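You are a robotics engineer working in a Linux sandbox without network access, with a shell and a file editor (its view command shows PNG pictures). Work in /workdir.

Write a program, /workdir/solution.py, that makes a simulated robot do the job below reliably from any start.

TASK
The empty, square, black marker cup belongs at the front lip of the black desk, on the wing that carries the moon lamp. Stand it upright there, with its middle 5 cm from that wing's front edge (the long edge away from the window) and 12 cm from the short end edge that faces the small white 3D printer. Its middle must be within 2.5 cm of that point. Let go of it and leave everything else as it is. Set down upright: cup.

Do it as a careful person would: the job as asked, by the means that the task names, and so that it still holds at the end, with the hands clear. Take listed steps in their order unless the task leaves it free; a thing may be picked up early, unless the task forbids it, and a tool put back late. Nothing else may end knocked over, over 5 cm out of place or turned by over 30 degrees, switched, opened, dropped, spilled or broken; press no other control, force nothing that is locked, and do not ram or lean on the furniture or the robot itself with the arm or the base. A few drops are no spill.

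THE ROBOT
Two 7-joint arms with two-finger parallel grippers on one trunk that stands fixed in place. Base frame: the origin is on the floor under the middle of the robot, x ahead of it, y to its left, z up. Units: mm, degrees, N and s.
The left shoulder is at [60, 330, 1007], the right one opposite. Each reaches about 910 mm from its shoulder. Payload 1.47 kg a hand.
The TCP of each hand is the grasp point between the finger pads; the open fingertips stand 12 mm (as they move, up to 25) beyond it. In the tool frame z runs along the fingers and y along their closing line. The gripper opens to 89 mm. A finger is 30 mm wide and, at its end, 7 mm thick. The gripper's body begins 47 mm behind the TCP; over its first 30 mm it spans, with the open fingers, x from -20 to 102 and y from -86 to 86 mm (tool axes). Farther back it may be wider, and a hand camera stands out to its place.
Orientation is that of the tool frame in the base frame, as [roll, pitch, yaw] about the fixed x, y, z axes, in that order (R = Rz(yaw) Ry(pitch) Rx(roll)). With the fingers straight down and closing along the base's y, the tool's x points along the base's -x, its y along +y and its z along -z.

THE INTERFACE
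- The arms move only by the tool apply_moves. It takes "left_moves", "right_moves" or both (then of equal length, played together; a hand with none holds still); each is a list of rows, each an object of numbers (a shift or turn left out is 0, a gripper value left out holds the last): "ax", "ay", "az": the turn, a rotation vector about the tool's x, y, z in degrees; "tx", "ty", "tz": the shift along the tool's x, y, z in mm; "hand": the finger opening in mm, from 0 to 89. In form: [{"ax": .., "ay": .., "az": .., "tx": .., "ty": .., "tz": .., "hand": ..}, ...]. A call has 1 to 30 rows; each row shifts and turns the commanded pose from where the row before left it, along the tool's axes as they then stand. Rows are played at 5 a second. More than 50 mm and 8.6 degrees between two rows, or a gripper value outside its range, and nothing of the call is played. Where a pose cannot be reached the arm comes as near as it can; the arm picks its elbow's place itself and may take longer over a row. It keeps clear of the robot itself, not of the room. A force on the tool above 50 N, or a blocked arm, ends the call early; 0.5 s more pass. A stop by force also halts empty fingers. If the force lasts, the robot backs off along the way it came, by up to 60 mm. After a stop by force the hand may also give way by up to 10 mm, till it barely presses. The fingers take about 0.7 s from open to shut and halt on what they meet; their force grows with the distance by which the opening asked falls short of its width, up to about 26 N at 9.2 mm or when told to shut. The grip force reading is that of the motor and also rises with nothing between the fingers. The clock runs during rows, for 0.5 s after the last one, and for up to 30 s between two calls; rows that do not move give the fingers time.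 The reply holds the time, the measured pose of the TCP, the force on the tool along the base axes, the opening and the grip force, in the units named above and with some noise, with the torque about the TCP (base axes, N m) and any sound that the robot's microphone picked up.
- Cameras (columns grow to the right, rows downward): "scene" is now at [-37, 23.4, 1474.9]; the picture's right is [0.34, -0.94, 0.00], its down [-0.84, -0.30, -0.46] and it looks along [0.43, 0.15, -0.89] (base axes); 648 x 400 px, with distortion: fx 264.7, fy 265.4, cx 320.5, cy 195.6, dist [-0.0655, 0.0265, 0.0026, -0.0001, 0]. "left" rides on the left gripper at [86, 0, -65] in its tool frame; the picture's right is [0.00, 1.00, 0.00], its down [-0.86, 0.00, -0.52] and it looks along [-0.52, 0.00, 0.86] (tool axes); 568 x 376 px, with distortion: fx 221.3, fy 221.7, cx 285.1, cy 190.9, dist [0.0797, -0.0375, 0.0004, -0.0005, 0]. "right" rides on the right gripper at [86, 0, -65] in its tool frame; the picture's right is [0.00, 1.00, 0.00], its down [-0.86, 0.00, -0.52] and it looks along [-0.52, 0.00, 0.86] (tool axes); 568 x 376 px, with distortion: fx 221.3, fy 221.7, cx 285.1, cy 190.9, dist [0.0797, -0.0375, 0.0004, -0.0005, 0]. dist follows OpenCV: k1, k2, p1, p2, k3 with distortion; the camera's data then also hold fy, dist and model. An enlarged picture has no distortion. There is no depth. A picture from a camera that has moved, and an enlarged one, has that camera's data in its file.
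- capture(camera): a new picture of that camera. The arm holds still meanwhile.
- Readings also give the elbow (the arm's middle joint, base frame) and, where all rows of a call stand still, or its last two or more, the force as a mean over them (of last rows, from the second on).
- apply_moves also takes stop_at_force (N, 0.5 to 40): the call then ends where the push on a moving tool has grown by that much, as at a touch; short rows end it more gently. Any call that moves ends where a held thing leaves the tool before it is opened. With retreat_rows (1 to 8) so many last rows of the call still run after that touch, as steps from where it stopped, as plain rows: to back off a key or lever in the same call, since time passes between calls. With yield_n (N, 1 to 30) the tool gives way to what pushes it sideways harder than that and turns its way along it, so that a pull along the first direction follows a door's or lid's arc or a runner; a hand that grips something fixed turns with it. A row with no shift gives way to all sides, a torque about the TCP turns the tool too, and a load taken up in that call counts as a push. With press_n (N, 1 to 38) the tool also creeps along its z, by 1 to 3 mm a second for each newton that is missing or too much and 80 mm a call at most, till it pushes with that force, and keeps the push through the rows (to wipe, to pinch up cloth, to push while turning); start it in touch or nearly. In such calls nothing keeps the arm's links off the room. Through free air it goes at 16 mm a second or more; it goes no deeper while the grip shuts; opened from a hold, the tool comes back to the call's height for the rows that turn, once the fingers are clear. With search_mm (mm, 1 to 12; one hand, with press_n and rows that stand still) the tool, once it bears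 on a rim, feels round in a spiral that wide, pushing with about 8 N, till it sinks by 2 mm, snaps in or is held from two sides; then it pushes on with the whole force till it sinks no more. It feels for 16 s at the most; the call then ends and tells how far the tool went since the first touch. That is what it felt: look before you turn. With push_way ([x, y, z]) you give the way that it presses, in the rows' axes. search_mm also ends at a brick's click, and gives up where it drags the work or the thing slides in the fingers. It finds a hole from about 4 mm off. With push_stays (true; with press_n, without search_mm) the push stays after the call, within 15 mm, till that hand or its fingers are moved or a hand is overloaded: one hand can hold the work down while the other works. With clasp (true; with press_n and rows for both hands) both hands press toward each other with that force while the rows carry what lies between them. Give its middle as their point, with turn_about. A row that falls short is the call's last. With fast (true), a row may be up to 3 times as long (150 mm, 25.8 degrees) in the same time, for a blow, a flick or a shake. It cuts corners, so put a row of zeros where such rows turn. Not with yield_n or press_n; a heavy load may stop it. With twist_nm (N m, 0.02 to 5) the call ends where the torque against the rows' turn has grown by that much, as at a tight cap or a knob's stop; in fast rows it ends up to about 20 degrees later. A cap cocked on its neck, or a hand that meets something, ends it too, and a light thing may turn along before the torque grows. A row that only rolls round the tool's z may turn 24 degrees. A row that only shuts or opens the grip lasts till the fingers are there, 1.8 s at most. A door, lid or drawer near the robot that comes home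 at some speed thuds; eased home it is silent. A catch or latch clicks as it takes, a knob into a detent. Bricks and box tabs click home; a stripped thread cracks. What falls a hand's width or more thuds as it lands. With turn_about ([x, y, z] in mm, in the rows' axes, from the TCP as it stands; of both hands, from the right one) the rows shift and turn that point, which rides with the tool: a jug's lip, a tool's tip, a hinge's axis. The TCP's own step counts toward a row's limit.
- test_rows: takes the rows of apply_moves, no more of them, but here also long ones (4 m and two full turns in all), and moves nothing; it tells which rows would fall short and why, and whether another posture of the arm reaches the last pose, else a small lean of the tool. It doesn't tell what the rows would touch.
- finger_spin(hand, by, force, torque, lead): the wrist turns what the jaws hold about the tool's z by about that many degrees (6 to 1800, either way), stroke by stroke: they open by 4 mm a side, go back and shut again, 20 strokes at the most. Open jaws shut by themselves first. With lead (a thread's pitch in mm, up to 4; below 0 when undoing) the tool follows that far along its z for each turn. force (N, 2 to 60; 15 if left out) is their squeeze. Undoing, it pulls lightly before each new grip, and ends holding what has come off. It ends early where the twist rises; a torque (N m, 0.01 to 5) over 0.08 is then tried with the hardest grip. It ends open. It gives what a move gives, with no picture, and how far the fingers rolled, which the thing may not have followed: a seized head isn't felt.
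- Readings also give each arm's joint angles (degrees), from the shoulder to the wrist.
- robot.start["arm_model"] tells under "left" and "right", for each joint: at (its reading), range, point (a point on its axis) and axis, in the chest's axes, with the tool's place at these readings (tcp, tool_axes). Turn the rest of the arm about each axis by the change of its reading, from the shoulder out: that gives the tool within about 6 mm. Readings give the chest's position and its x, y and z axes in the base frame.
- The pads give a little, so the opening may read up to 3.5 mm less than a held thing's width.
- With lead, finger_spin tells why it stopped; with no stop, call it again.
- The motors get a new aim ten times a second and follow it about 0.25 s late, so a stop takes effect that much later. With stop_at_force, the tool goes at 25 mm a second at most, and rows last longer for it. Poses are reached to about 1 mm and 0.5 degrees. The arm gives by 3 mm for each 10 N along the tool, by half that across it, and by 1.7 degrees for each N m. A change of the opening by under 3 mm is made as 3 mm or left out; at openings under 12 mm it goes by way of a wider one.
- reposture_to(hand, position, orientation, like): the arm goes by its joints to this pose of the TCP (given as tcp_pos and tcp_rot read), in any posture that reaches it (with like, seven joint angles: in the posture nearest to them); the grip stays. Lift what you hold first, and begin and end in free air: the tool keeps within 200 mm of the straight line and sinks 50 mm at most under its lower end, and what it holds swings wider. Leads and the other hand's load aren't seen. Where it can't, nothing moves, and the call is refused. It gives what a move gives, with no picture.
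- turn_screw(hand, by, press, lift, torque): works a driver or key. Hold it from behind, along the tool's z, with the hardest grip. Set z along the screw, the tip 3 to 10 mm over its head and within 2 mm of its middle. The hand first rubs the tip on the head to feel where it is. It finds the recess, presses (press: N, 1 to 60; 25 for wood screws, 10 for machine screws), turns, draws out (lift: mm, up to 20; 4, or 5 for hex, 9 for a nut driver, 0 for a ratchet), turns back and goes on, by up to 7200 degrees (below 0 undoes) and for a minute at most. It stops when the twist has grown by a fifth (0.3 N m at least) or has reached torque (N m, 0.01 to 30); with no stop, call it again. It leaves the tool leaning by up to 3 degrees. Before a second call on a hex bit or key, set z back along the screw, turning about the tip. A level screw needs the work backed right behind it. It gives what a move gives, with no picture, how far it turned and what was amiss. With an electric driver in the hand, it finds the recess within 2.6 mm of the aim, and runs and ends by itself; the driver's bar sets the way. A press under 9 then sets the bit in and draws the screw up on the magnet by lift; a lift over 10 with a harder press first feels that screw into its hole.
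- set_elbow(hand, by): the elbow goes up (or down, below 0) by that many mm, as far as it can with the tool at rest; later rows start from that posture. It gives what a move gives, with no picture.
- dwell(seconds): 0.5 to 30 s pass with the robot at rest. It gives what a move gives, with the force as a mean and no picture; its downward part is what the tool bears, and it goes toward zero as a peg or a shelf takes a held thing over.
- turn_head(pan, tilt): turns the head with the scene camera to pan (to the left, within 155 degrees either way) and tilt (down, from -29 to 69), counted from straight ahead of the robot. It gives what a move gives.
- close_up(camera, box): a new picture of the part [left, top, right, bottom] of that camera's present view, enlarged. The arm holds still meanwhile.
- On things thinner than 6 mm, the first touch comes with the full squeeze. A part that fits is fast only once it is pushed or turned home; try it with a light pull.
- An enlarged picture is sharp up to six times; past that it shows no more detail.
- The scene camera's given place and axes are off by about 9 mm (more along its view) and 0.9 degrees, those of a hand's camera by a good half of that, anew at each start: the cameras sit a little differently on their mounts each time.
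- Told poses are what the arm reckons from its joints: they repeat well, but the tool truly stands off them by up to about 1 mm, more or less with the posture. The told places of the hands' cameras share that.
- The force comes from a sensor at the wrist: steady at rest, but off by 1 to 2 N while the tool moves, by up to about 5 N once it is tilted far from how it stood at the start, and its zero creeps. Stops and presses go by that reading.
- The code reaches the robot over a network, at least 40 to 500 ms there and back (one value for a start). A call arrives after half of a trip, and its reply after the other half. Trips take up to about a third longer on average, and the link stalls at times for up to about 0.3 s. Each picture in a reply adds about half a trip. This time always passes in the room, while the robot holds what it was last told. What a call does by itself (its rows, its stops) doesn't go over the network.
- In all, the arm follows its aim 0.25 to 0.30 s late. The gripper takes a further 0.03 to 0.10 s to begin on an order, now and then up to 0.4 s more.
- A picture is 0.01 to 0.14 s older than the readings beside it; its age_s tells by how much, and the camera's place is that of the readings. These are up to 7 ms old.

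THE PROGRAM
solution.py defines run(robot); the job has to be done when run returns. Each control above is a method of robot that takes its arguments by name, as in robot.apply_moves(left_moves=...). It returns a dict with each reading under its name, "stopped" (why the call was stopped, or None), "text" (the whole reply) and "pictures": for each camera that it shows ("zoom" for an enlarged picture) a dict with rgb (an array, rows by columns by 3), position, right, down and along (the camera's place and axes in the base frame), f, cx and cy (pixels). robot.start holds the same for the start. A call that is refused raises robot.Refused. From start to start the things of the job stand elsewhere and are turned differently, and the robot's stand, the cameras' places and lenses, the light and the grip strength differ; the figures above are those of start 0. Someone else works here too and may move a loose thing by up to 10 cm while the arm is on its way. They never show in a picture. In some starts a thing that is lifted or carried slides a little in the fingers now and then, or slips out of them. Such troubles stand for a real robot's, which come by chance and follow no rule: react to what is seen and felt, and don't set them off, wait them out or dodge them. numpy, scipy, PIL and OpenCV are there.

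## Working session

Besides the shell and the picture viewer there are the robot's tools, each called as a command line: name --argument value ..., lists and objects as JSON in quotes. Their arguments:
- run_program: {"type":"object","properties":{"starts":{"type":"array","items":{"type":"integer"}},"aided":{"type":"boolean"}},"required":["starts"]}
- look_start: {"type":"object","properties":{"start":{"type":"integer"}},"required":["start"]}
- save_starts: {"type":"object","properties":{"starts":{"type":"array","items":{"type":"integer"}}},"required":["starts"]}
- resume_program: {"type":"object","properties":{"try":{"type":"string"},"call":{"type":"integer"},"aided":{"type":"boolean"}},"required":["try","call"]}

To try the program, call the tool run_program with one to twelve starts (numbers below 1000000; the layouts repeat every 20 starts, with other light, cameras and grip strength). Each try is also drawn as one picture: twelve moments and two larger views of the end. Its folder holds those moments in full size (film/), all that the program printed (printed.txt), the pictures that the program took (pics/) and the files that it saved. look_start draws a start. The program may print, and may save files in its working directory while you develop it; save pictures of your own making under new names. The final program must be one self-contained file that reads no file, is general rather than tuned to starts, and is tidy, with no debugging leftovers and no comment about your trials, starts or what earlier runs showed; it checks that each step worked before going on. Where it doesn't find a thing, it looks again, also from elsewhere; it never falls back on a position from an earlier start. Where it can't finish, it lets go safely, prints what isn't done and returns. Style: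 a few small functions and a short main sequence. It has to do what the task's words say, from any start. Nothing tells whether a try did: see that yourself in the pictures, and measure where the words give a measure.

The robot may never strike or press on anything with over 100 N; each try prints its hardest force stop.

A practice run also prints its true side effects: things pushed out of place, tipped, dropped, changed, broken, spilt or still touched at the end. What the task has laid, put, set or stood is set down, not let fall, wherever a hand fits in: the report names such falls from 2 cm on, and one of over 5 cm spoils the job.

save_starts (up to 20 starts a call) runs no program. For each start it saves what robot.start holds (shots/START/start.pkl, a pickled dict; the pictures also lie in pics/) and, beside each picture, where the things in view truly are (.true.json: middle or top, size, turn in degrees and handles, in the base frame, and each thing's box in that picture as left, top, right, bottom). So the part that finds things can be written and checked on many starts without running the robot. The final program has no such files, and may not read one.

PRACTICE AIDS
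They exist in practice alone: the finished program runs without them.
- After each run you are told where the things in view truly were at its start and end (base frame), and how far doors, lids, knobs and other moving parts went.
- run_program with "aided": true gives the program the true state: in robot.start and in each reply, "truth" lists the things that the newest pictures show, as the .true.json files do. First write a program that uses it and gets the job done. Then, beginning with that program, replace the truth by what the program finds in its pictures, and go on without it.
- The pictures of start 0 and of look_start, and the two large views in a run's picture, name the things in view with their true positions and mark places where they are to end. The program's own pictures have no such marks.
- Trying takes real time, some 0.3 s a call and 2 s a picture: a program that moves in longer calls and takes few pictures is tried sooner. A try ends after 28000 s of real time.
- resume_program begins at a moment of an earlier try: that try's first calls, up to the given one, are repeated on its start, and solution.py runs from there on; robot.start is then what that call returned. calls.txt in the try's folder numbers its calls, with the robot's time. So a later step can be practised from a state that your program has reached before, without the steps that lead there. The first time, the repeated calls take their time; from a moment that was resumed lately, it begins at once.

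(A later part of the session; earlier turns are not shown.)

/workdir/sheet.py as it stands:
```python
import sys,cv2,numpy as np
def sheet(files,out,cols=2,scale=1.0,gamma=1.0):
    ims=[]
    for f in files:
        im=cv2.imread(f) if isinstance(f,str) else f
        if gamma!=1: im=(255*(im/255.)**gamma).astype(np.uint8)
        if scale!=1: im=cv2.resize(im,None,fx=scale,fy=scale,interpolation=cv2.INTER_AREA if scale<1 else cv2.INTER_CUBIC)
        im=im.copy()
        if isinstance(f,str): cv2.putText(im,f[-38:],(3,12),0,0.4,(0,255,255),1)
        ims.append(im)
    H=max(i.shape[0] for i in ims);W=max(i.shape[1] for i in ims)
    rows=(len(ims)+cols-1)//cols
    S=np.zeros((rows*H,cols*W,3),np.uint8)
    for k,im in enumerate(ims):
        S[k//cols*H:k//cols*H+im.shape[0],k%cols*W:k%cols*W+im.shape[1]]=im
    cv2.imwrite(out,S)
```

View /workdir/pics/l0.png

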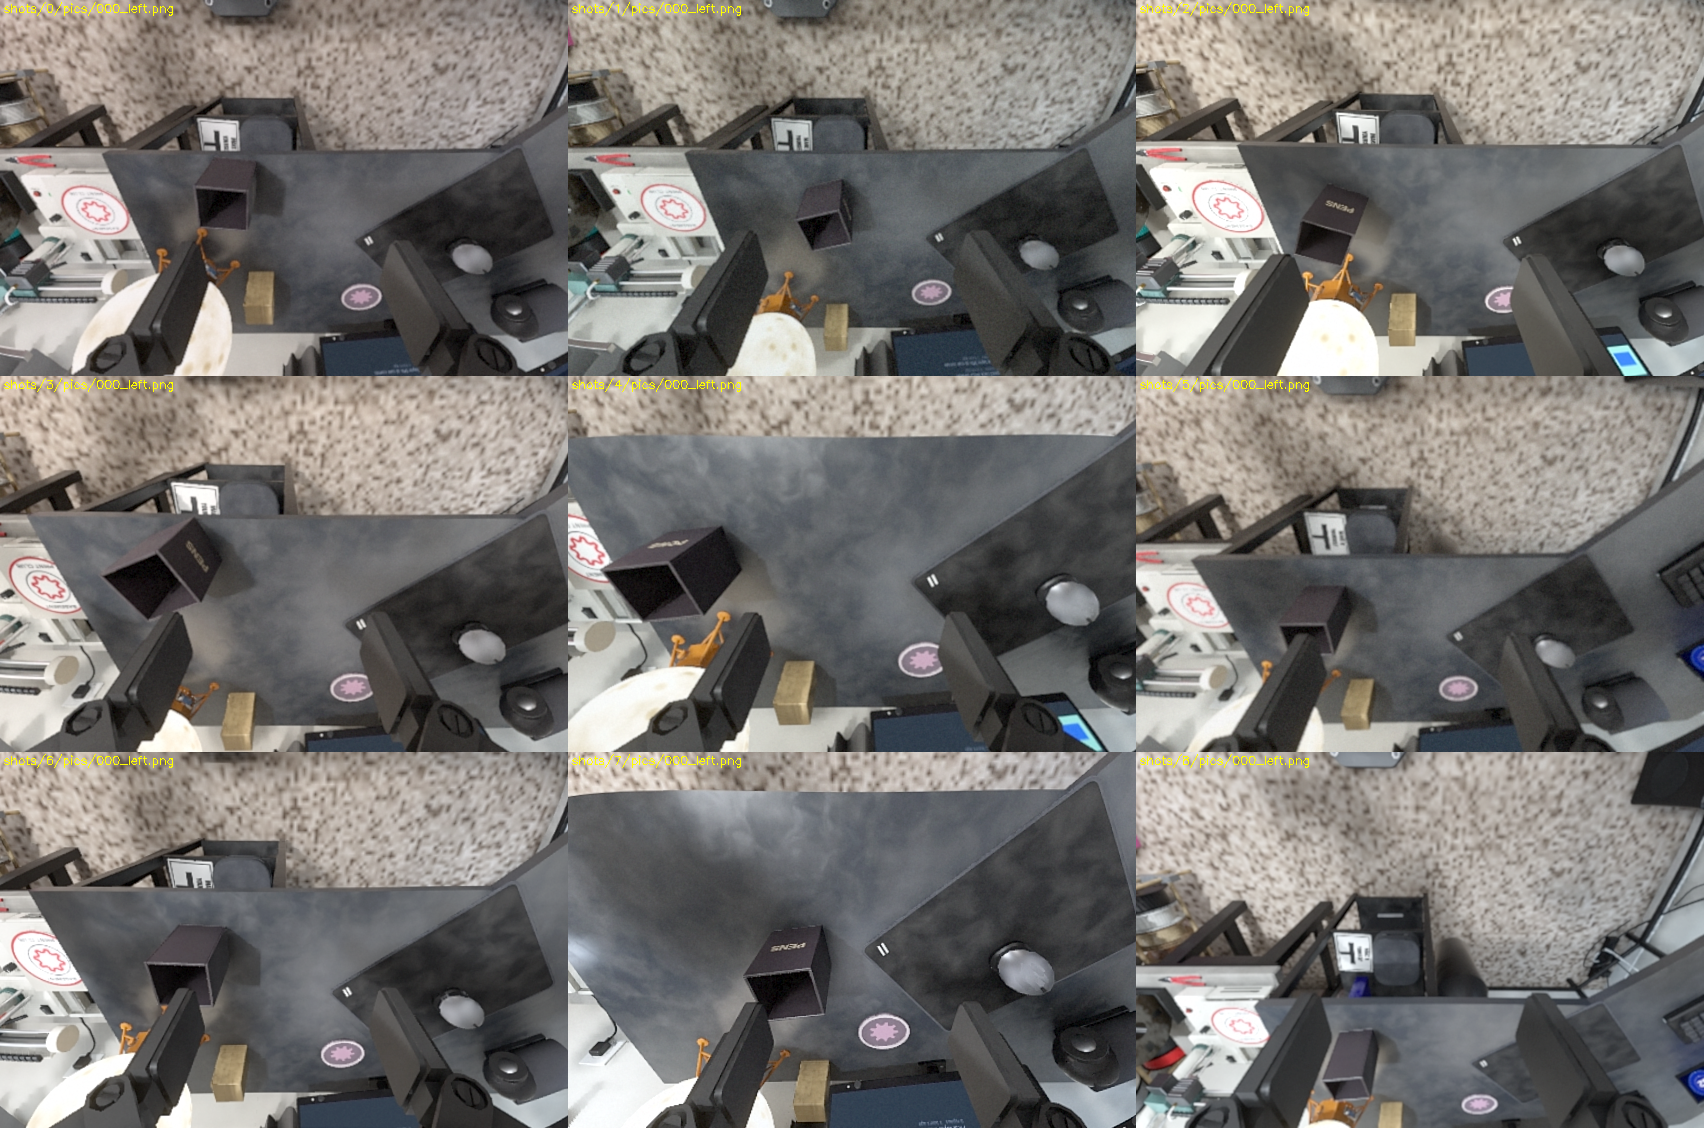

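look_start --start 7

```text
time: 0.0
left_tcp_pos: [591.1, 203.1, 981.8]
left_tcp_rot: [180.0, 0.0, 180.0]
left_wrist_force: [0.0, 0.0, 0.0]
left_torque: [0.0, 0.0, 0.0]
left_finger_gap: 88.8
left_finger_force: 0.0
left_joint angles: [-24.4, 18.7, 44.1, 96.4, -13.7, 70.4, -157.3]
left_elbow: [192.9, 350.1, 1271.9]
right_tcp_pos: [434.4, -160.2, 1006.4]
right_tcp_rot: [-179.9, 0.1, -179.8]
right_wrist_force: [0.0, 0.0, 0.0]
right_torque: [0.0, 0.0, 0.0]
right_finger_gap: 88.8
right_finger_force: 0.0
right_joint angles: [83.1, -21.5, -51.4, 123.1, -17.7, 71.5, -140.7]
right_elbow: [91.1, -410.8, 1291.9]
chest position: [-0.0, -0.1, 1006.9]
chest axes: [[1.0, 0.0, 0.0], [0.0, 1.0, 0.0], [0.0, 0.0, 1.0]]
head pan, tilt: [-14.8, 58.0]
pictures: runs/002_start7/pics/000_scene.png, runs/002_start7/pics/000_right.png, runs/002_start7/pics/000_left.png
```

```bash
cd /workdir && python3 -c "
from sheet import *
sheet([f'runs/002_start7/pics/000_{c}.png' for c in ['scene','left','right']],'pics/t.png',2,gamma=0.7,scale=1.3)
"; ls runs runs/*
```

```text
runs:
002_start7

runs/002_start7:
pics
```

View /workdir/pics/t.png

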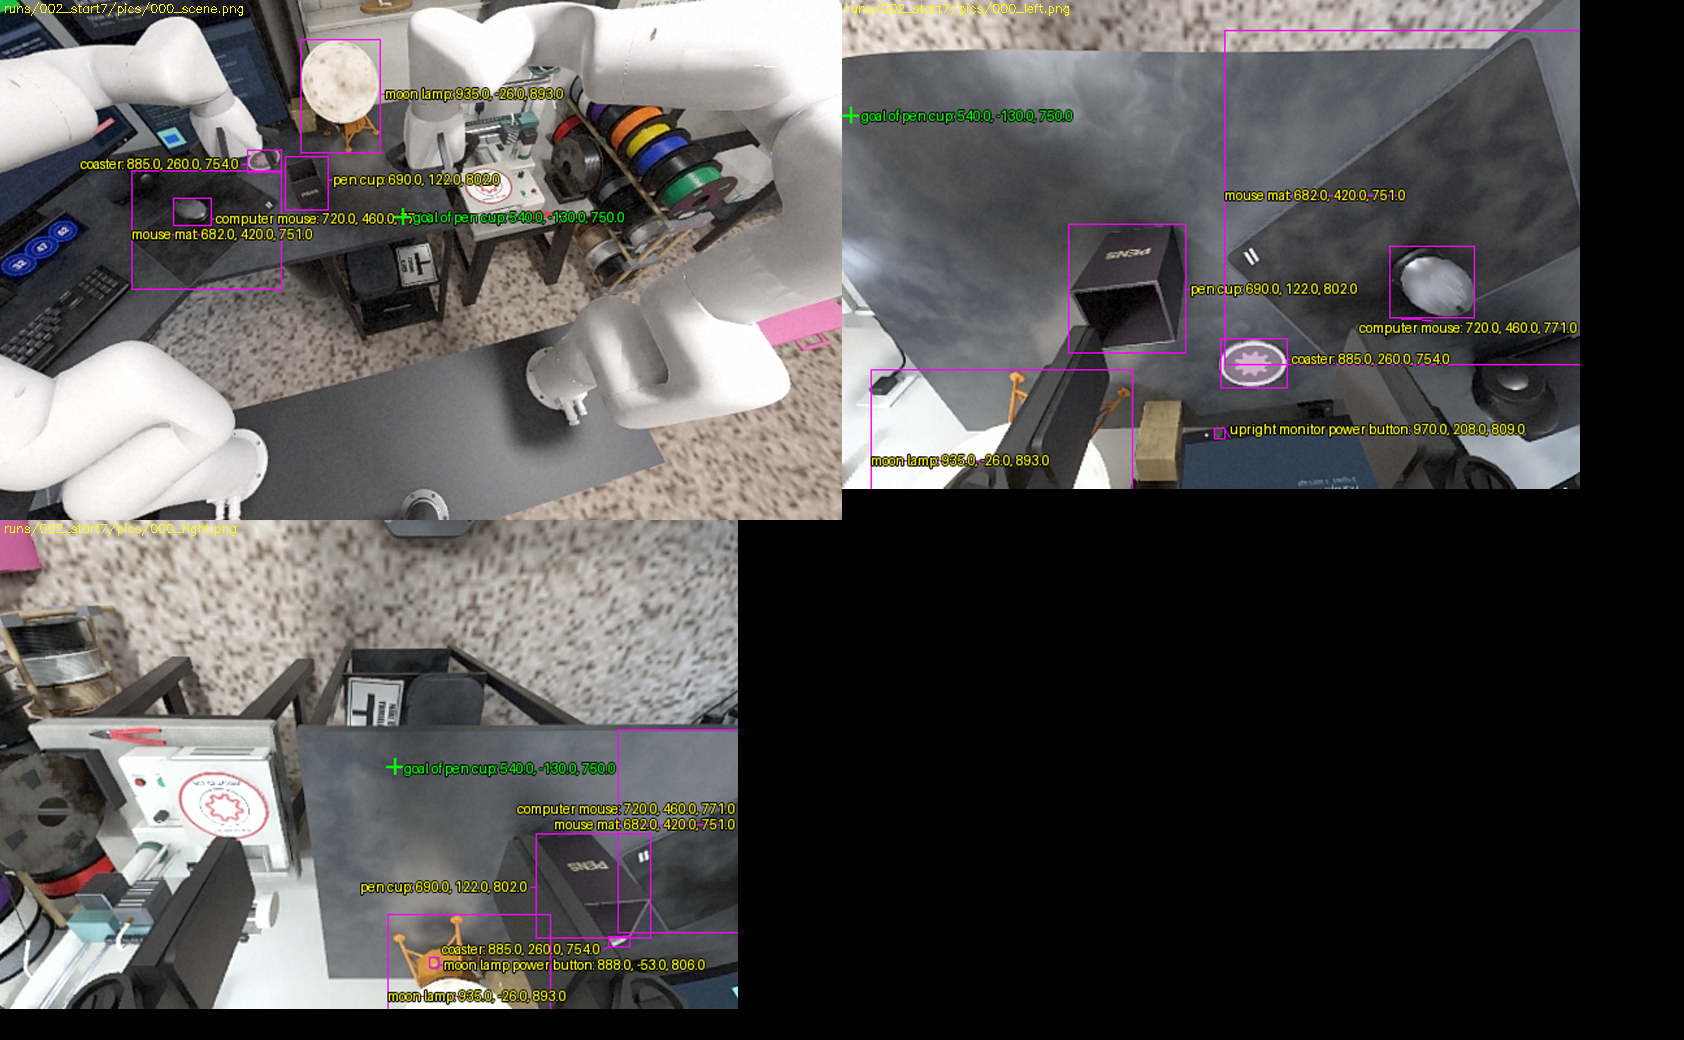

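```bash
cd /workdir && cat > solution.py <<'E'
import numpy as np, pickle, time
from scipy.spatial.transform import Rotation as Rot

def pose(r,h):
    return np.array(r[h+'_tcp_pos']), Rot.from_euler('xyz',r[h+'_tcp_rot'],degrees=True)
def orient(yaw,tilt):
    return Rot.from_euler('z',yaw,degrees=True)*Rot.from_euler('y',180-tilt,degrees=True)
def rows_to(p0,R0,p1,R1,step=40,turn=8,hand=None):
    rv=(R0.inv()*R1).as_rotvec(degrees=True)
    n=max(1,int(np.ceil(max(np.linalg.norm(p1-p0)/step,np.linalg.norm(rv)/turn))))
    rows=[]
    for i in range(n):
        R=R0*Rot.from_rotvec(rv*i/n,degrees=True)
        t=R.inv().apply((p1-p0)/n)
        row=dict(zip(['tx','ty','tz','ax','ay','az'],map(float,[*t,*(rv/n)])))
        if hand is not None: row['hand']=hand
        rows.append(row)
    return rows
def run(robot):
    st={'r':robot.start}
    def go(h,p,R,step=40,hand=None,**k):
        t=time.time()
        r=robot.apply_moves(**{h+'_moves':rows_to(*pose(st['r'],h),np.array(p,float),R,step,hand=hand)},**k)
        st['r']=r
        print('GO',h,p,r['stopped'],r[h+'_tcp_pos'],r[h+'_tcp_rot'],r[h+'_wrist_force'],r[h+'_finger_gap'],r[h+'_finger_force'],r[h+'_joint angles'],list(r['pictures']),round(time.time()-t,1))
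        return r
    T={t['name']:t for t in robot.start['truth']}
    print(robot.start['truth'])
    cup=T['pen cup']; c=np.array(cup['centre']); yaw=(cup['yaw']+45)%90-45
    w=np.array(T['desk right wing']['top']); goal=w+[-110,-110,0]
    for tgt,y,t in [((600,100,900),0,0),((600,100,900),-45,0),((900,0,850),0,0),((800,50,830),0,30)]:
        r=robot.test_rows(left_moves=rows_to(*pose(st['r'],'left'),np.array(tgt,float),orient(y,t)))
        print('TEST',tgt,y,t,r)
    r=go('right',(380,-330,1120),orient(0,0))
    print(r['text']); print(list(r))
    go('left',(560,0,1100),orient(0,0))
    r=robot.capture(camera='left'); print(r['text'],list(r))
    r=robot.close_up(camera='left',box=[200,100,400,250]); print(r['text'],{k:(v if k!='rgb' else v.shape) for k,v in r['pictures']['zoom'].items()})
    R=orient(yaw,20)
    g=np.array([c[0],c[1],828]); ax=R.apply([0,0,1])
    go('left',g-ax*120,R)
    go('left',g-ax*70,R)
    go('left',g,R,step=15,stop_at_force=8)
    for hd in (80,76,73,70,60):
        go('left',g,R,hand=hd)
    r=robot.dwell(seconds=1); print(r['text'])
    go('left',g+[0,0,18],R,step=10)
    r=robot.dwell(seconds=1); print(r['text'])
    R=orient(0,20)
    go('left',[goal[0],goal[1],846],R,step=20)
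    r=go('left',[goal[0],goal[1],820],R,step=4,stop_at_force=4); print(r['text'])
    p,_=pose(r,'left')
    go('left',p,R,hand=89)
    go('left',p-R.apply([0,0,120]),R)
E
```

```text
(no output)
```

run_program --starts '[0]' --aided true

```text
start 0: the program ran to its end; ended at 32 s after 23 calls; force stops 0; side effects: none; picture: runs/003_start0/film.png
truly, at the start (base frame, mm): pen cup middle [534.0, 73.0, 802.0], turned -96.0 degrees; desk right wing top [650.0, 80.0, 750.0], turned 0.0 degrees; moon lamp middle [745.0, -35.0, 893.0], turned -60.0 degrees; moon lamp power button middle [698.0, -62.0, 806.0], slid to -0.0 (shut 0.0, open 2.0)
truly, at the end (base frame, mm): pen cup middle [540.0, -30.0, 802.0], turned -90.0 degrees; desk right wing top [650.0, 80.0, 750.0], turned 0.0 degrees; moon lamp power button middle [698.0, -62.0, 806.0], slid to -0.0 (shut 0.0, open 2.0); moon lamp middle [745.0, -35.0, 893.0], turned -60.0 degrees; wooden block middle [830.0, 105.0, 792.0], turned 0.0 degrees
truly, parts that move: moon lamp power button slides from 0 (shut) to 2 (open) mm: -0 at the start, -0 to -0 on the way, -0 at the end; small printer bed slides from -10 (shut) to 120 (open) mm: -0 at the start, -0 to -0 on the way, -0 at the end; small printer print head slides from -135 (shut) to 5 (open) mm: 0 at the start, 0 to 0 on the way, 0 at the end
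0.1, -2.0]
left_mean force: [0.39, 0.03, -1.98]
left_torque: [-0.02, 0.06, 0.0]
left_finger_gap: 74.9
left_finger_force: 25.8
left_joint angles: [42.0, 14.0, -12.6, 128.6, -13.7, 20.2, -143.6]
left_elbow: [157.0, 258.0, 1278.9]
right_tcp_pos: [380.3, -330.0, 1119.7]
right_tcp_rot: [-179.9, 0.0, -180.0]
right_wrist_force: [0.3, 0.1, 0.2]
right_mean force: [0.35, 0.1, 0.17]
right_torque: [-0.02, 0.05, 0.0]
right_finger_gap: 88.9
right_finger_force: 0.0
right_joint angles: [69.2, -47.1, -40.4, 117.0, -28.9, 100.8, -146.8]
right_elbow: [25.1, -517.1, 1236.0]
chest position: [0.1, 0.1, 1006.9]
chest axes: [[1.0, 0.0, 0.0], [0.0, 1.0, 0.0], [0.0, 0.0, 1.0]]
head pan, tilt: [19.8, 62.9]
GO left [np.float64(540.0), np.float64(-30.0), 846] None [540.5, -30.2, 846.1] [179.8, 19.8, 179.9] [0.2, 0.5, -1.7] 74.9 25.5 [50.1, 24.7, -11.4, 111.1, -16.1, 30.5, -126.8] [] 4.3
GO left [np.float64(540.0), np.float64(-30.0), 820] stopped in row 7 (left hand): the force on the tool changed by as much as was asked; the commanded pose now lies on the row's line, as far along as the tool got [541.0, -30.2, 828.5] [179.9, 20.3, -179.9] [0.5, -0.1, -1.7] 74.9 25.3 [51.7, 26.7, -13.3, 111.8, -15.8, 27.5, -126.2] [] 4.9
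time: 28.5
left_tcp_pos: [541.0, -30.2, 828.5]
left_tcp_rot: [179.9, 20.3, -179.9]
left_wrist_force: [0.5, -0.1, -1.7]
left_torque: [0.0, 0.05, 0.0]
left_finger_gap: 74.9
left_finger_force: 25.3
left_joint angles: [51.7, 26.7, -13.3, 111.8, -15.8, 27.5, -126.2]
left_elbow: [179.1, 197.8, 1245.8]
right_tcp_pos: [380.3, -330.0, 1119.7]
right_tcp_rot: [-179.9, -0.1, -180.0]
right_wrist_force: [0.3, 0.2, -0.4]
right_torque: [-0.04, 0.05, 0.0]
right_finger_gap: 88.9
right_finger_force: 0.1
right_joint angles: [69.2, -47.0, -40.4, 117.0, -28.9, 100.8, -146.8]
right_elbow: [25.1, -517.1, 1236.0]
left joints allow a turn about the tool's z of: [60.0, -350.0]
chest position: [0.1, 0.1, 1006.9]
chest axes: [[1.0, 0.0, 0.0], [0.0, 1.0, 0.0], [0.0, 0.0, 1.0]]
head pan, tilt: [19.8, 62.9]
stopped in row 7 (left hand): the force on the tool changed by as much as was asked; the commanded pose now lies on the row's line, as far along as the tool got
GO left [541.  -30.2 828.5] None [540.1, -30.1, 828.8] [-179.8, 19.9, -179.8] [0.1, -0.1, -0.1] 88.5 0.1 [51.2, 26.6, -12.8, 111.9, -15.2, 27.6, -126.8] [] 2.7
GO left [499.9575828  -30.2        941.26311449] None [499.7, -29.8, 941.6] [-180.0, 20.0, -180.0] [0.0, -0.4, -0.2] 88.5 0.0 [53.6, 10.7, -11.0, 113.4, -17.2, 42.5, -125.6] [] 2.1
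```

```bash
cd /workdir && ls runs/003_start0 runs/003_start0/*/ && cat runs/003_start0/calls.txt | cut -c1-200 && grep -v -E '^(left_|right_|chest|head|time)' runs/003_start0/printed.txt | cut -c1-1200
```

```text
runs/003_start0:
calls.txt
film
film.png
pics
printed.txt
solution.py

runs/003_start0/film/:
00_0s.png
01_6s.png
02_6s.png
03_14s.png
04_14s.png
05_19s.png
06_19s.png
07_26s.png
08_26s.png
09_32s.png
10_32s.png
11_32s.png

runs/003_start0/pics/:
000_left.json
000_left.png
000_right.json
000_right.png
000_scene.json
000_scene.png
008_left.json
008_left.png
009_zoom.json
009_zoom.png
1 0.2 s test_rows
2 0.8 s test_rows
3 1.1 s test_rows
4 1.5 s test_rows
5 3.4 s apply_moves
6 5.5 s apply_moves
7 5.8 s capture
8 6.4 s close_up
9 8.6 s apply_moves
10 9.8 s apply_moves
11 13.5 s apply_moves
12 14.6 s apply_moves
13 15.7 s apply_moves
14 16.9 s apply_moves
15 18.0 s apply_moves
16 19.1 s apply_moves
17 21.0 s dwell
18 22.3 s apply_moves
19 24.1 s dwell
20 26.2 s apply_moves
21 28.5 s apply_moves
22 30.2 s apply_moves
23 31.9 s apply_moves
[{'name': 'pen cup', 'centre': [534.0, 73.0, 802.0], 'size': [75.0, 75.0, 105.0], 'yaw': -96.0, 'tilt': 0, 'foot_top_z': [750.0, 855.0]}, {'name': 'desk right wing', 'top': [650.0, 80.0, 750.0], 'size': [280.0, 400.0], 'yaw': 0.0}, {'name': 'moon lamp', 'centre': [745.0, -35.0, 893.0], 'size': [216.0, 216.0, 286.0], 'yaw': -60.0, 'tilt': 0, 'foot_top_z': [750.0, 1036.0]}, {'name': 'moon lamp power button', 'centre': [698.0, -62.0, 806.0], 'handles': [[696.0, -64.0, 806.0]], 'moves': 'slides', 'axis': [0.87, 0.5, 0.0], 'now': -0.0, 'shut_open': [0.0, 2.0]}]
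TEST (600, 100, 900) 0 0 {'stopped': None, 'text': 'every row is in reach', 'every row is in reach': '', 'truth': [{'name': 'pen cup', 'centre': [534.0, 73.0, 802.0], 'size': [75.0, 75.0, 105.0], 'yaw': -96.0, 'tilt': 0, 'foot_top_z': [750.0, 855.0]}, {'name': 'desk right wing', 'top': [650.0, 80.0, 750.0], 'size': [280.0, 400.0], 'yaw': 0.0}, {'name': 'moon lamp', 'centre': [745.0, -35.0, 893.0], 'size': [216.0, 216.0, 286.0], 'yaw': -60.0, 'tilt': 0, 'foot_top_z': [750.0, 1036.0]}, {'name': 'moon lamp power button', 'centre': [698.0, -62.0, 806.0], 'handles': [[696.0, -64.0, 806.0]], 'moves': 'slides', 'axis': [0.87, 0.5, 0.0], 'now': -0.0, 'shut_open': [0.0, 2.0]}], 'pictures': {}}
TEST (600, 100, 900) -45 0 {'stopped': None, 'text': 'every row is in reach', 'every row is in reach': '', 'truth': [{'name': 'pen cup', 'centre': [534.0, 73.0, 802.0], 'size': [75.0, 75.0, 105.0], 'yaw': -96.0, 'tilt': 0, 'foot_top_z': [750.0, 855.0]}, {'name': 'desk right wing', 'top': [650.0, 80.0, 750.0], 'size': [280.0, 400.0], 'yaw': 0.0}, {'name': 'moon lamp', 'centre': [745.0, -35.0, 893.0], 'size': [216.0, 216.0, 286.0], 'yaw': -60.0, 'tilt': 0, 'foot_top_z': [750.0, 1036.0]}, {'name': 'moon lamp power button', 'centre': [698.0, -62.0, 806.0], 'handles': [[696.0, -64.0, 806.0]], 'moves': 'slides', 'axis': [0.87, 0.5, 0.0], 'now': -0.0, 'shut_open': [0.0, 2.0]}], 'pictures': {}}
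TEST (900, 0, 850) 0 0 {'stopped': None, 'text': 'left hand would fall short: row 9, 10, 11, 12, 13, 14 (row 9: the arm is stretched; short by 24.0 mm and 0.0 degrees; no clear posture reaches the last pose from here)', 'left hand would fall short': 'row 9, 10, 11, 12, 13, 14 (row 9: the arm is stretched; short by 24.0 mm and 0.0 degrees; no clear posture reaches the last pose from here)', 'truth': [{'name': 'pen cup', 'centre': [534.0, 73.0, 802.0], 'size': [75.0, 75.0, 105.0], 'yaw': -96.0, 'tilt': 0, 'foot_top_z': [750.0, 855.0]}, {'name': 'desk right wing', 'top': [650.0, 80.0, 750.0], 'size': [280.0, 400.0], 'yaw': 0.0}, {'name': 'moon lamp', 'centre': [745.0, -35.0, 893.0], 'size': [216.0, 216.0, 286.0], 'yaw': -60.0, 'tilt': 0, 'foot_top_z': [750.0, 1036.0]}, {'name': 'moon lamp power button', 'centre': [698.0, -62.0, 806.0], 'handles': [[696.0, -64.0, 806.0]], 'moves': 'slides', 'axis': [0.87, 0.5, 0.0], 'now': -0.0, 'shut_open': [0.0, 2.0]}], 'pictures': {}}
TEST (800, 50, 830) 0 30 {'stopped': None, 'text': 'every row is in reach', 'every row is in reach': '', 'truth': [{'name': 'pen cup', 'centre': [534.0, 73.0, 802.0], 'size': [75.0, 75.0, 105.0], 'yaw': -96.0, 'tilt': 0, 'foot_top_z': [750.0, 855.0]}, {'name': 'desk right wing', 'top': [650.0, 80.0, 750.0], 'size': [280.0, 400.0], 'yaw': 0.0}, {'name': 'moon lamp', 'centre': [745.0, -35.0, 893.0], 'size': [216.0, 216.0, 286.0], 'yaw': -60.0, 'tilt': 0, 'foot_top_z': [750.0, 1036.0]}, {'name': 'moon lamp power button', 'centre': [698.0, -62.0, 806.0], 'handles': [[696.0, -64.0, 806.0]], 'moves': 'slides', 'axis': [0.87, 0.5, 0.0], 'now': -0.0, 'shut_open': [0.0, 2.0]}], 'pictures': {}}
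GO right (380, -330, 1120) None [380.7, -329.8, 1120.1] [179.9, 0.1, -180.0] [0.0, 0.9, -0.4] 88.9 0.0 [69.2, -47.2, -40.4, 117.0, -28.9, 100.8, -146.8] [] 2.2
right joints allow a turn about the tool's z of: [360.0, -80.0]
['stopped', 'text', 'time', 'left_tcp_pos', 'left_tcp_rot', 'left_wrist_force', 'left_torque', 'left_finger_gap', 'left_finger_force', 'left_joint angles', 'left_elbow', 'right_tcp_pos', 'right_tcp_rot', 'right_wrist_force', 'right_torque', 'right_finger_gap', 'right_finger_force', 'right_joint angles', 'right_elbow', "right joints allow a turn about the tool's z of", 'chest position', 'chest axes', 'head pan, tilt', 'truth', 'pictures']
GO left (560, 0, 1100) None [559.7, 0.3, 1101.1] [180.0, 0.1, -180.0] [-0.2, -0.5, 0.7] 88.9 0.0 [39.4, 29.7, -10.2, 54.9, 5.0, 95.8, -149.0] [] 2.6
taken ['stopped', 'text', 'taken', 'truth', 'pictures']
2.54 times; it has an f, cx and cy of its own {'position': array([ 4.7280e+02, -9.0000e-01,  1.1643e+03]), 'right': array([-6.e-04,  1.e+00, -0.e+00]), 'down': array([8.549e-01, 5.000e-04, 5.188e-01]), 'along': array([ 5.188e-01,  3.000e-04, -8.549e-01]), 'f': 561.6, 'cx': 247.4, 'cy': 227.5, 'age_s': 0.049, 'rgb': (377, 568, 3)}
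GO left [493.18241746  77.2901008  940.76311449] None [493.5, 77.1, 940.1] [179.9, 19.9, 174.0] [0.2, 0.1, 0.0] 88.9 0.0 [42.9, -2.9, -10.1, 130.9, -16.4, 35.2, -141.3] [] 2.6
GO left [510.18974352  75.5025588  893.77848346] None [510.7, 74.9, 894.1] [180.0, 19.9, 174.0] [0.2, -0.6, 0.7] 88.9 0.1 [41.7, 4.5, -10.5, 130.9, -16.5, 27.5, -141.2] [] 1.5
GO left [534.  73. 828.] None [533.5, 73.1, 827.2] [180.0, 19.9, 174.0] [0.1, 0.1, -0.5] 88.9 0.0 [42.8, 16.4, -13.6, 128.9, -14.4, 17.5, -142.5] [] 3.9
GO left [534.  73. 828.] None [533.8, 72.8, 828.2] [180.0, 19.9, 174.0] [-0.3, 0.2, 0.3] 80.1 0.1 [42.9, 16.2, -13.6, 129.0, -14.4, 17.6, -142.5] [] 1.7
GO left [534.  73. 828.] None [533.9, 72.8, 828.2] [179.8, 20.4, 173.9] [0.1, 0.1, 0.3] 75.9 0.1 [43.5, 16.2, -14.2, 129.1, -15.5, 17.2, -141.5] [] 1.3
GO left [534.  73. 828.] None [534.3, 73.0, 828.6] [-179.9, 20.1, 174.0] [-0.9, -0.1, 2.3] 75.2 18.0 [42.7, 16.2, -13.5, 129.0, -14.5, 17.3, -142.5] [] 1.7
GO left [534.  73. 828.] None [534.1, 73.0, 828.6] [-179.9, 20.2, 174.0] [-0.7, -0.4, 2.9] 75.2 17.6 [42.8, 16.2, -13.6, 129.1, -14.6, 17.2, -142.4] [] 2.2
GO left [534.  73. 828.] None [534.3, 72.9, 828.6] [-180.0, 20.1, 174.0] [0.6, -0.7, 3.2] 74.9 25.7 [42.8, 16.2, -13.6, 128.9, -14.6, 17.5, -142.4] [] 2.0
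GO left [534.  73. 846.] None [533.3, 73.6, 843.7] [-179.8, 19.5, 174.1] [0.5, 0.1, -2.3] 74.9 25.8 [42.0, 14.0, -12.6, 128.6, -13.7, 20.3, -143.6] [] 2.1
GO left [np.float64(540.0), np.float64(-30.0), 846] None [540.5, -30.2, 846.1] [179.8, 19.8, 179.9] [0.2, 0.5, -1.7] 74.9 25.5 [50.1, 24.7, -11.4, 111.1, -16.1, 30.5, -126.8] [] 4.3
GO left [np.float64(540.0), np.float64(-30.0), 820] stopped in row 7 (left hand): the force on the tool changed by as much as was asked; the commanded pose now lies on the row's line, as far along as the tool got [541.0, -30.2, 828.5] [179.9, 20.3, -179.9] [0.5, -0.1, -1.7] 74.9 25.3 [51.7, 26.7, -13.3, 111.8, -15.8, 27.5, -126.2] [] 4.9
left joints allow a turn about the tool's z of: [60.0, -350.0]
stopped in row 7 (left hand): the force on the tool changed by as much as was asked; the commanded pose now lies on the row's line, as far along as the tool got
GO left [541.  -30.2 828.5] None [540.1, -30.1, 828.8] [-179.8, 19.9, -179.8] [0.1, -0.1, -0.1] 88.5 0.1 [51.2, 26.6, -12.8, 111.9, -15.2, 27.6, -126.8] [] 2.7
GO left [499.9575828  -30.2        941.26311449] None [499.7, -29.8, 941.6] [-180.0, 20.0, -180.0] [0.0, -0.4, -0.2] 88.5 0.0 [53.6, 10.7, -11.0, 113.4, -17.2, 42.5, -125.6] [] 2.1
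```

View /workdir/runs/003_start0/film.png

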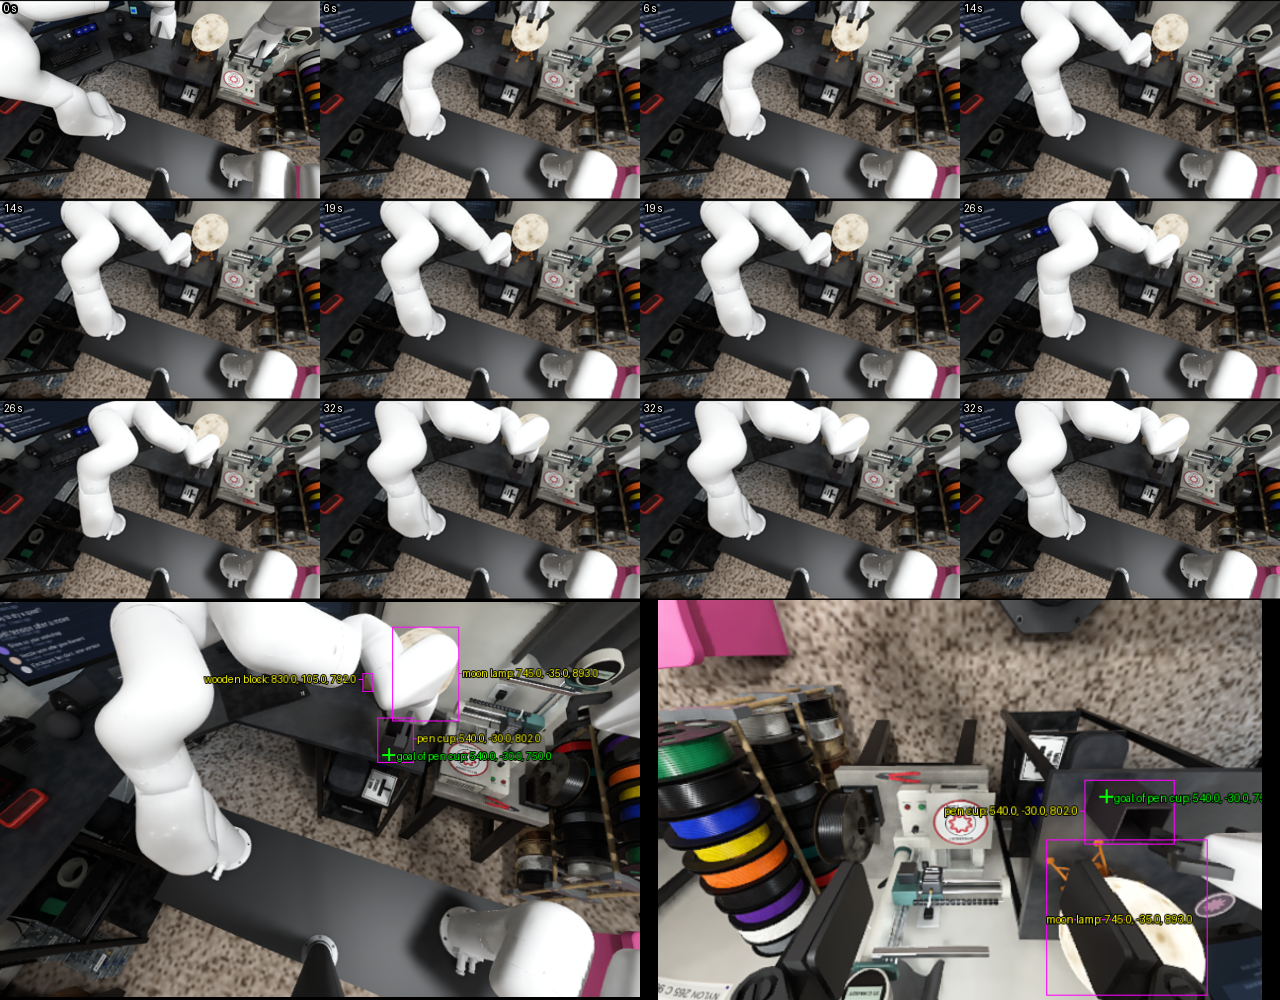

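```bash
cd /workdir && python3 -c "
from sheet import *
sheet(['runs/003_start0/pics/008_left.png','runs/003_start0/pics/009_zoom.png','runs/003_start0/film/04_14s.png','runs/003_start0/film/08_26s.png'],'pics/t.png',2,gamma=0.7,scale=1.3)
"
python3 -c "
import pickle,json,numpy as np
for i in range(20):
    s=pickle.load(open(f'shots/{i}/start.pkl','rb'))
    p=s['pictures']
    print(i,[(c,p[c]['rgb'].shape[:2],p[c]['f'],p[c]['cx'],p[c]['cy'],np.round(p[c].get('dist',0),3).tolist(),p[c].get('model')) for c in ('left','scene')])
"
```

```text
0 [('left', (376, 568), 221.3, 285.1, 190.9, [0.08, -0.038, 0.0, -0.0, 0.0], 'radial'), ('scene', (400, 648), 264.7, 320.5, 195.6, [-0.066, 0.026, 0.003, -0.0, 0.0], 'radial')]
1 [('left', (376, 568), 221.3, 285.1, 190.9, [0.08, -0.038, 0.0, -0.0, 0.0], 'radial'), ('scene', (400, 648), 281.6, 320.5, 195.6, [-0.066, 0.026, 0.003, -0.0, 0.0], 'radial')]
2 [('left', (376, 568), 221.3, 285.1, 190.9, [0.08, -0.038, 0.0, -0.0, 0.0], 'radial'), ('scene', (400, 648), 293.3, 320.5, 195.6, [-0.066, 0.026, 0.003, -0.0, 0.0], 'radial')]
3 [('left', (376, 568), 221.3, 285.1, 190.9, [0.08, -0.038, 0.0, -0.0, 0.0], 'radial'), ('scene', (400, 648), 252.8, 320.5, 195.6, [-0.066, 0.026, 0.003, -0.0, 0.0], 'radial')]
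4 [('left', (376, 568), 221.3, 285.1, 190.9, [0.08, -0.038, 0.0, -0.0, 0.0], 'radial'), ('scene', (400, 648), 327.9, 320.5, 195.6, [-0.066, 0.026, 0.003, -0.0, 0.0], 'radial')]
5 [('left', (376, 568), 221.3, 285.1, 190.9, [0.08, -0.038, 0.0, -0.0, 0.0], 'radial'), ('scene', (400, 648), 318.9, 320.5, 195.6, [-0.066, 0.026, 0.003, -0.0, 0.0], 'radial')]
6 [('left', (376, 568), 221.3, 285.1, 190.9, [0.08, -0.038, 0.0, -0.0, 0.0], 'radial'), ('scene', (400, 648), 309.9, 320.5, 195.6, [-0.066, 0.026, 0.003, -0.0, 0.0], 'radial')]
7 [('left', (376, 568), 221.3, 285.1, 190.9, [0.08, -0.038, 0.0, -0.0, 0.0], 'radial'), ('scene', (400, 648), 264.1, 320.5, 195.6, [-0.066, 0.026, 0.003, -0.0, 0.0], 'radial')]
8 [('left', (376, 568), 221.3, 285.1, 190.9, [0.08, -0.038, 0.0, -0.0, 0.0], 'radial'), ('scene', (400, 648), 320.6, 320.5, 195.6, [-0.066, 0.026, 0.003, -0.0, 0.0], 'radial')]
9 [('left', (376, 568), 221.3, 285.1, 190.9, [0.08, -0.038, 0.0, -0.0, 0.0], 'radial'), ('scene', (400, 648), 262.5, 320.5, 195.6, [-0.066, 0.026, 0.003, -0.0, 0.0], 'radial')]
10 [('left', (376, 568), 221.3, 285.1, 190.9, [0.08, -0.038, 0.0, -0.0, 0.0], 'radial'), ('scene', (400, 648), 302.9, 320.5, 195.6, [-0.066, 0.026, 0.003, -0.0, 0.0], 'radial')]
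11 [('left', (376, 568), 221.3, 285.1, 190.9, [0.08, -0.038, 0.0, -0.0, 0.0], 'radial'), ('scene', (400, 648), 275.6, 320.5, 195.6, [-0.066, 0.026, 0.003, -0.0, 0.0], 'radial')]
12 [('left', (376, 568), 221.3, 285.1, 190.9, [0.08, -0.038, 0.0, -0.0, 0.0], 'radial'), ('scene', (400, 648), 267.1, 320.5, 195.6, [-0.066, 0.026, 0.003, -0.0, 0.0], 'radial')]
13 [('left', (376, 568), 221.3, 285.1, 190.9, [0.08, -0.038, 0.0, -0.0, 0.0], 'radial'), ('scene', (400, 648), 345.7, 320.5, 195.6, [-0.066, 0.026, 0.003, -0.0, 0.0], 'radial')]
14 [('left', (376, 568), 221.3, 285.1, 190.9, [0.08, -0.038, 0.0, -0.0, 0.0], 'radial'), ('scene', (400, 648), 272.8, 320.5, 195.6, [-0.066, 0.026, 0.003, -0.0, 0.0], 'radial')]
15 [('left', (376, 568), 221.3, 285.1, 190.9, [0.08, -0.038, 0.0, -0.0, 0.0], 'radial'), ('scene', (400, 648), 334.0, 320.5, 195.6, [-0.066, 0.026, 0.003, -0.0, 0.0], 'radial')]
16 [('left', (376, 568), 221.3, 285.1, 190.9, [0.08, -0.038, 0.0, -0.0, 0.0], 'radial'), ('scene', (400, 648), 253.8, 320.5, 195.6, [-0.066, 0.026, 0.003, -0.0, 0.0], 'radial')]
17 [('left', (376, 568), 221.3, 285.1, 190.9, [0.08, -0.038, 0.0, -0.0, 0.0], 'radial'), ('scene', (400, 648), 344.2, 320.5, 195.6, [-0.066, 0.026, 0.003, -0.0, 0.0], 'radial')]
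18 [('left', (376, 568), 221.3, 285.1, 190.9, [0.08, -0.038, 0.0, -0.0, 0.0], 'radial'), ('scene', (400, 648), 252.0, 320.5, 195.6, [-0.066, 0.026, 0.003, -0.0, 0.0], 'radial')]
19 [('left', (376, 568), 221.3, 285.1, 190.9, [0.08, -0.038, 0.0, -0.0, 0.0], 'radial'), ('scene', (400, 648), 315.5, 320.5, 195.6, [-0.066, 0.026, 0.003, -0.0, 0.0], 'radial')]
```

View /workdir/pics/t.png

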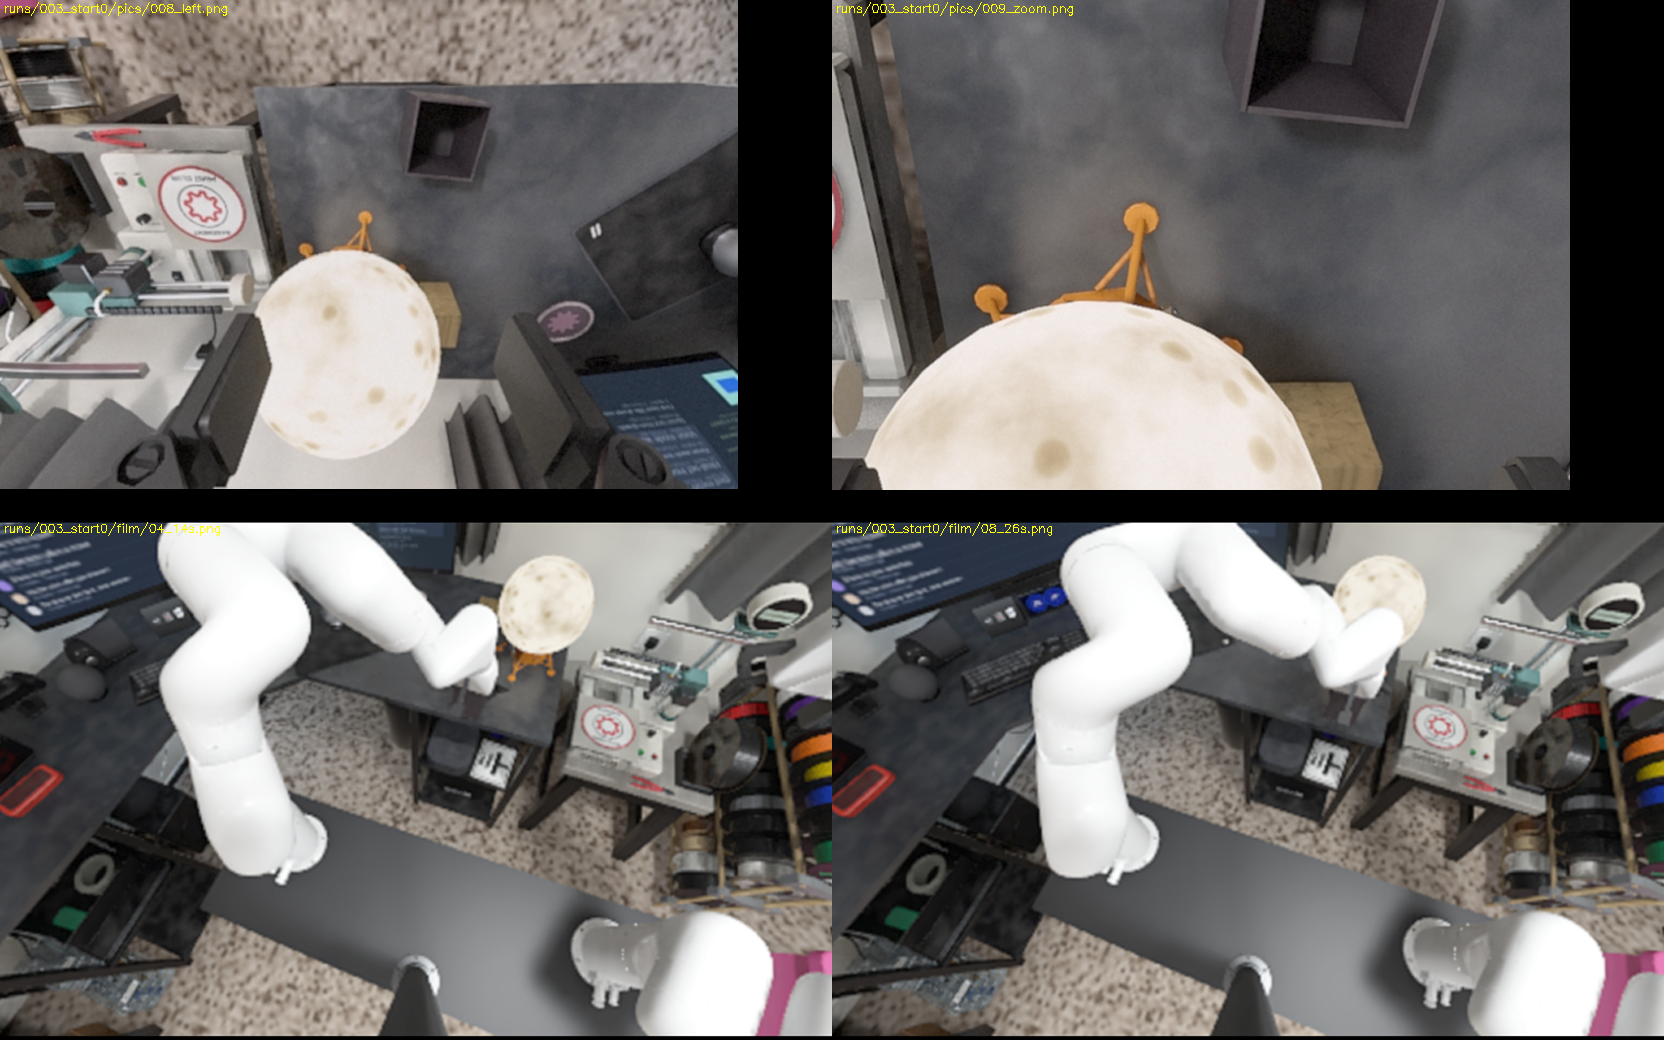

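```bash
cd /workdir && cat > solution.py <<'E'
import numpy as np, pickle, time
from scipy.spatial.transform import Rotation as Rot

def pose(r,h):
    return np.array(r[h+'_tcp_pos']), Rot.from_euler('xyz',r[h+'_tcp_rot'],degrees=True)
def orient(yaw,tilt):
    return Rot.from_euler('z',yaw,degrees=True)*Rot.from_euler('y',180-tilt,degrees=True)
def rows_to(p0,R0,p1,R1,step=40,turn=8,hand=None):
    rv=(R0.inv()*R1).as_rotvec(degrees=True)
    n=max(1,int(np.ceil(max(np.linalg.norm(p1-p0)/step,np.linalg.norm(rv)/turn))))
    rows=[]
    for i in range(n):
        R=R0*Rot.from_rotvec(rv*i/n,degrees=True)
        t=R.inv().apply((p1-p0)/n)
        row=dict(zip(['tx','ty','tz','ax','ay','az'],map(float,[*t,*(rv/n)])))
        if hand is not None: row['hand']=hand
        rows.append(row)
    return rows
def run(robot):
    st={'r':robot.start}; T={}; data=[]
    def note(r):
        for t in r.get('truth',[]): T[t['name']]=t
    note(robot.start)
    def go(h,p,R,step=40,hand=None,**k):
        r=robot.apply_moves(**{h+'_moves':rows_to(*pose(st['r'],h),np.array(p,float),R,step,hand=hand)},**k)
        st['r']=r
        print('GO',h,np.round(p),r['stopped'],r[h+'_tcp_pos'],r[h+'_tcp_rot'],r[h+'_wrist_force'],r[h+'_torque'],r[h+'_finger_gap'],r[h+'_finger_force'],r[h+'_joint angles'])
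        return r
    def snap(tag,c):
        r=robot.capture(camera=c); note(r)
        data.append(dict(tag=tag,cam=c,pic=r['pictures'][c],truth=dict(T),r={k:v for k,v in st['r'].items() if 'tcp' in k or 'gap' in k}))
        print('SNAP',tag,c,T['pen cup']['centre'],T['pen cup']['yaw'],T['pen cup']['tilt'])
        pickle.dump(data,open('data.pkl','wb'))
    for h,y in (('left',170),('right',-170)):
        p,R=pose(st['r'],h)
        go(h,[p[0],p[1],1110],R)
        go(h,[450,y,1110],orient(0,10))
    snap('s1','left');snap('s1','right')
    st['r']=robot.turn_head(pan=3,tilt=48); snap('s1','scene')
    go('right',(380,-330,1120),orient(0,0))
    go('left',(600,60,1110),orient(0,5)); snap('s2','left')
    w=np.array(T['desk right wing']['top']); goal=w+[-110,-110,0]
    go('left',(450,170,1110),orient(0,10))
    cup=T['pen cup']; c=np.array(cup['centre']); yaw=(cup['yaw']+45)%90-45
    ok=[]
    for h in ('left','right'):
      for ps in (yaw,yaw-90*np.sign(yaw)):
        if abs(ps)>65: continue
        for tilt in (20,30,40,50):
            g=np.array([c[0],c[1],831]);R=orient(ps,tilt);R2=orient(0,tilt);e=np.array([goal[0],goal[1],831])
            way=[(g+[0,0,100],R),(g,R),(e+[0,0,15],R2),(e+[0,0,100],R2)]
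            rows=[];a=pose(st['r'],h)
            for b in way: rows+=rows_to(*a,*b,step=1e4,turn=1e4); a=b
            r=robot.test_rows(**{h+'_moves':rows})
            print('TEST',h,ps,tilt,r['text'][:200])
            if r['text'].startswith('every'): ok.append((tilt+abs(ps)*.3,h,ps,tilt)); break
    _,h,ps,tilt=min(ok)
    if h=='right': go('left',(380,330,1120),orient(0,0))
    R=orient(ps,tilt)
    for up in (180,100,55):
        c=np.array(T['pen cup']['centre'])
        g=np.array([c[0],c[1],831])-orient(ps,0).apply([-6,0,0])
        go(h,g+[0,0,up],R); snap(f'h{up}',h)
    c=np.array(T['pen cup']['centre']); ps=ps+(T['pen cup']['yaw']-ps+45)%90-45; R=orient(ps,tilt)
    g=np.array([c[0],c[1],831])-orient(ps,0).apply([-6,0,0])
    go(h,g+[0,0,55],R)
    go(h,g,R,step=10,stop_at_force=5); snap('g',h)
    go(h,g,R,hand=0)
    go(h,g+[0,0,18],R,step=10); snap('lift',h)
    R=orient(0,tilt)
    go(h,[goal[0]-6,goal[1],849],R,step=15); snap('carry',h)
    r=go(h,[goal[0]-6,goal[1],820],R,step=4,stop_at_force=4)
    p,_=pose(r,h)
    go(h,p,R,hand=89)
    go(h,p+[0,0,100],R); snap('end',h)
E
```

```text
(no output)
```

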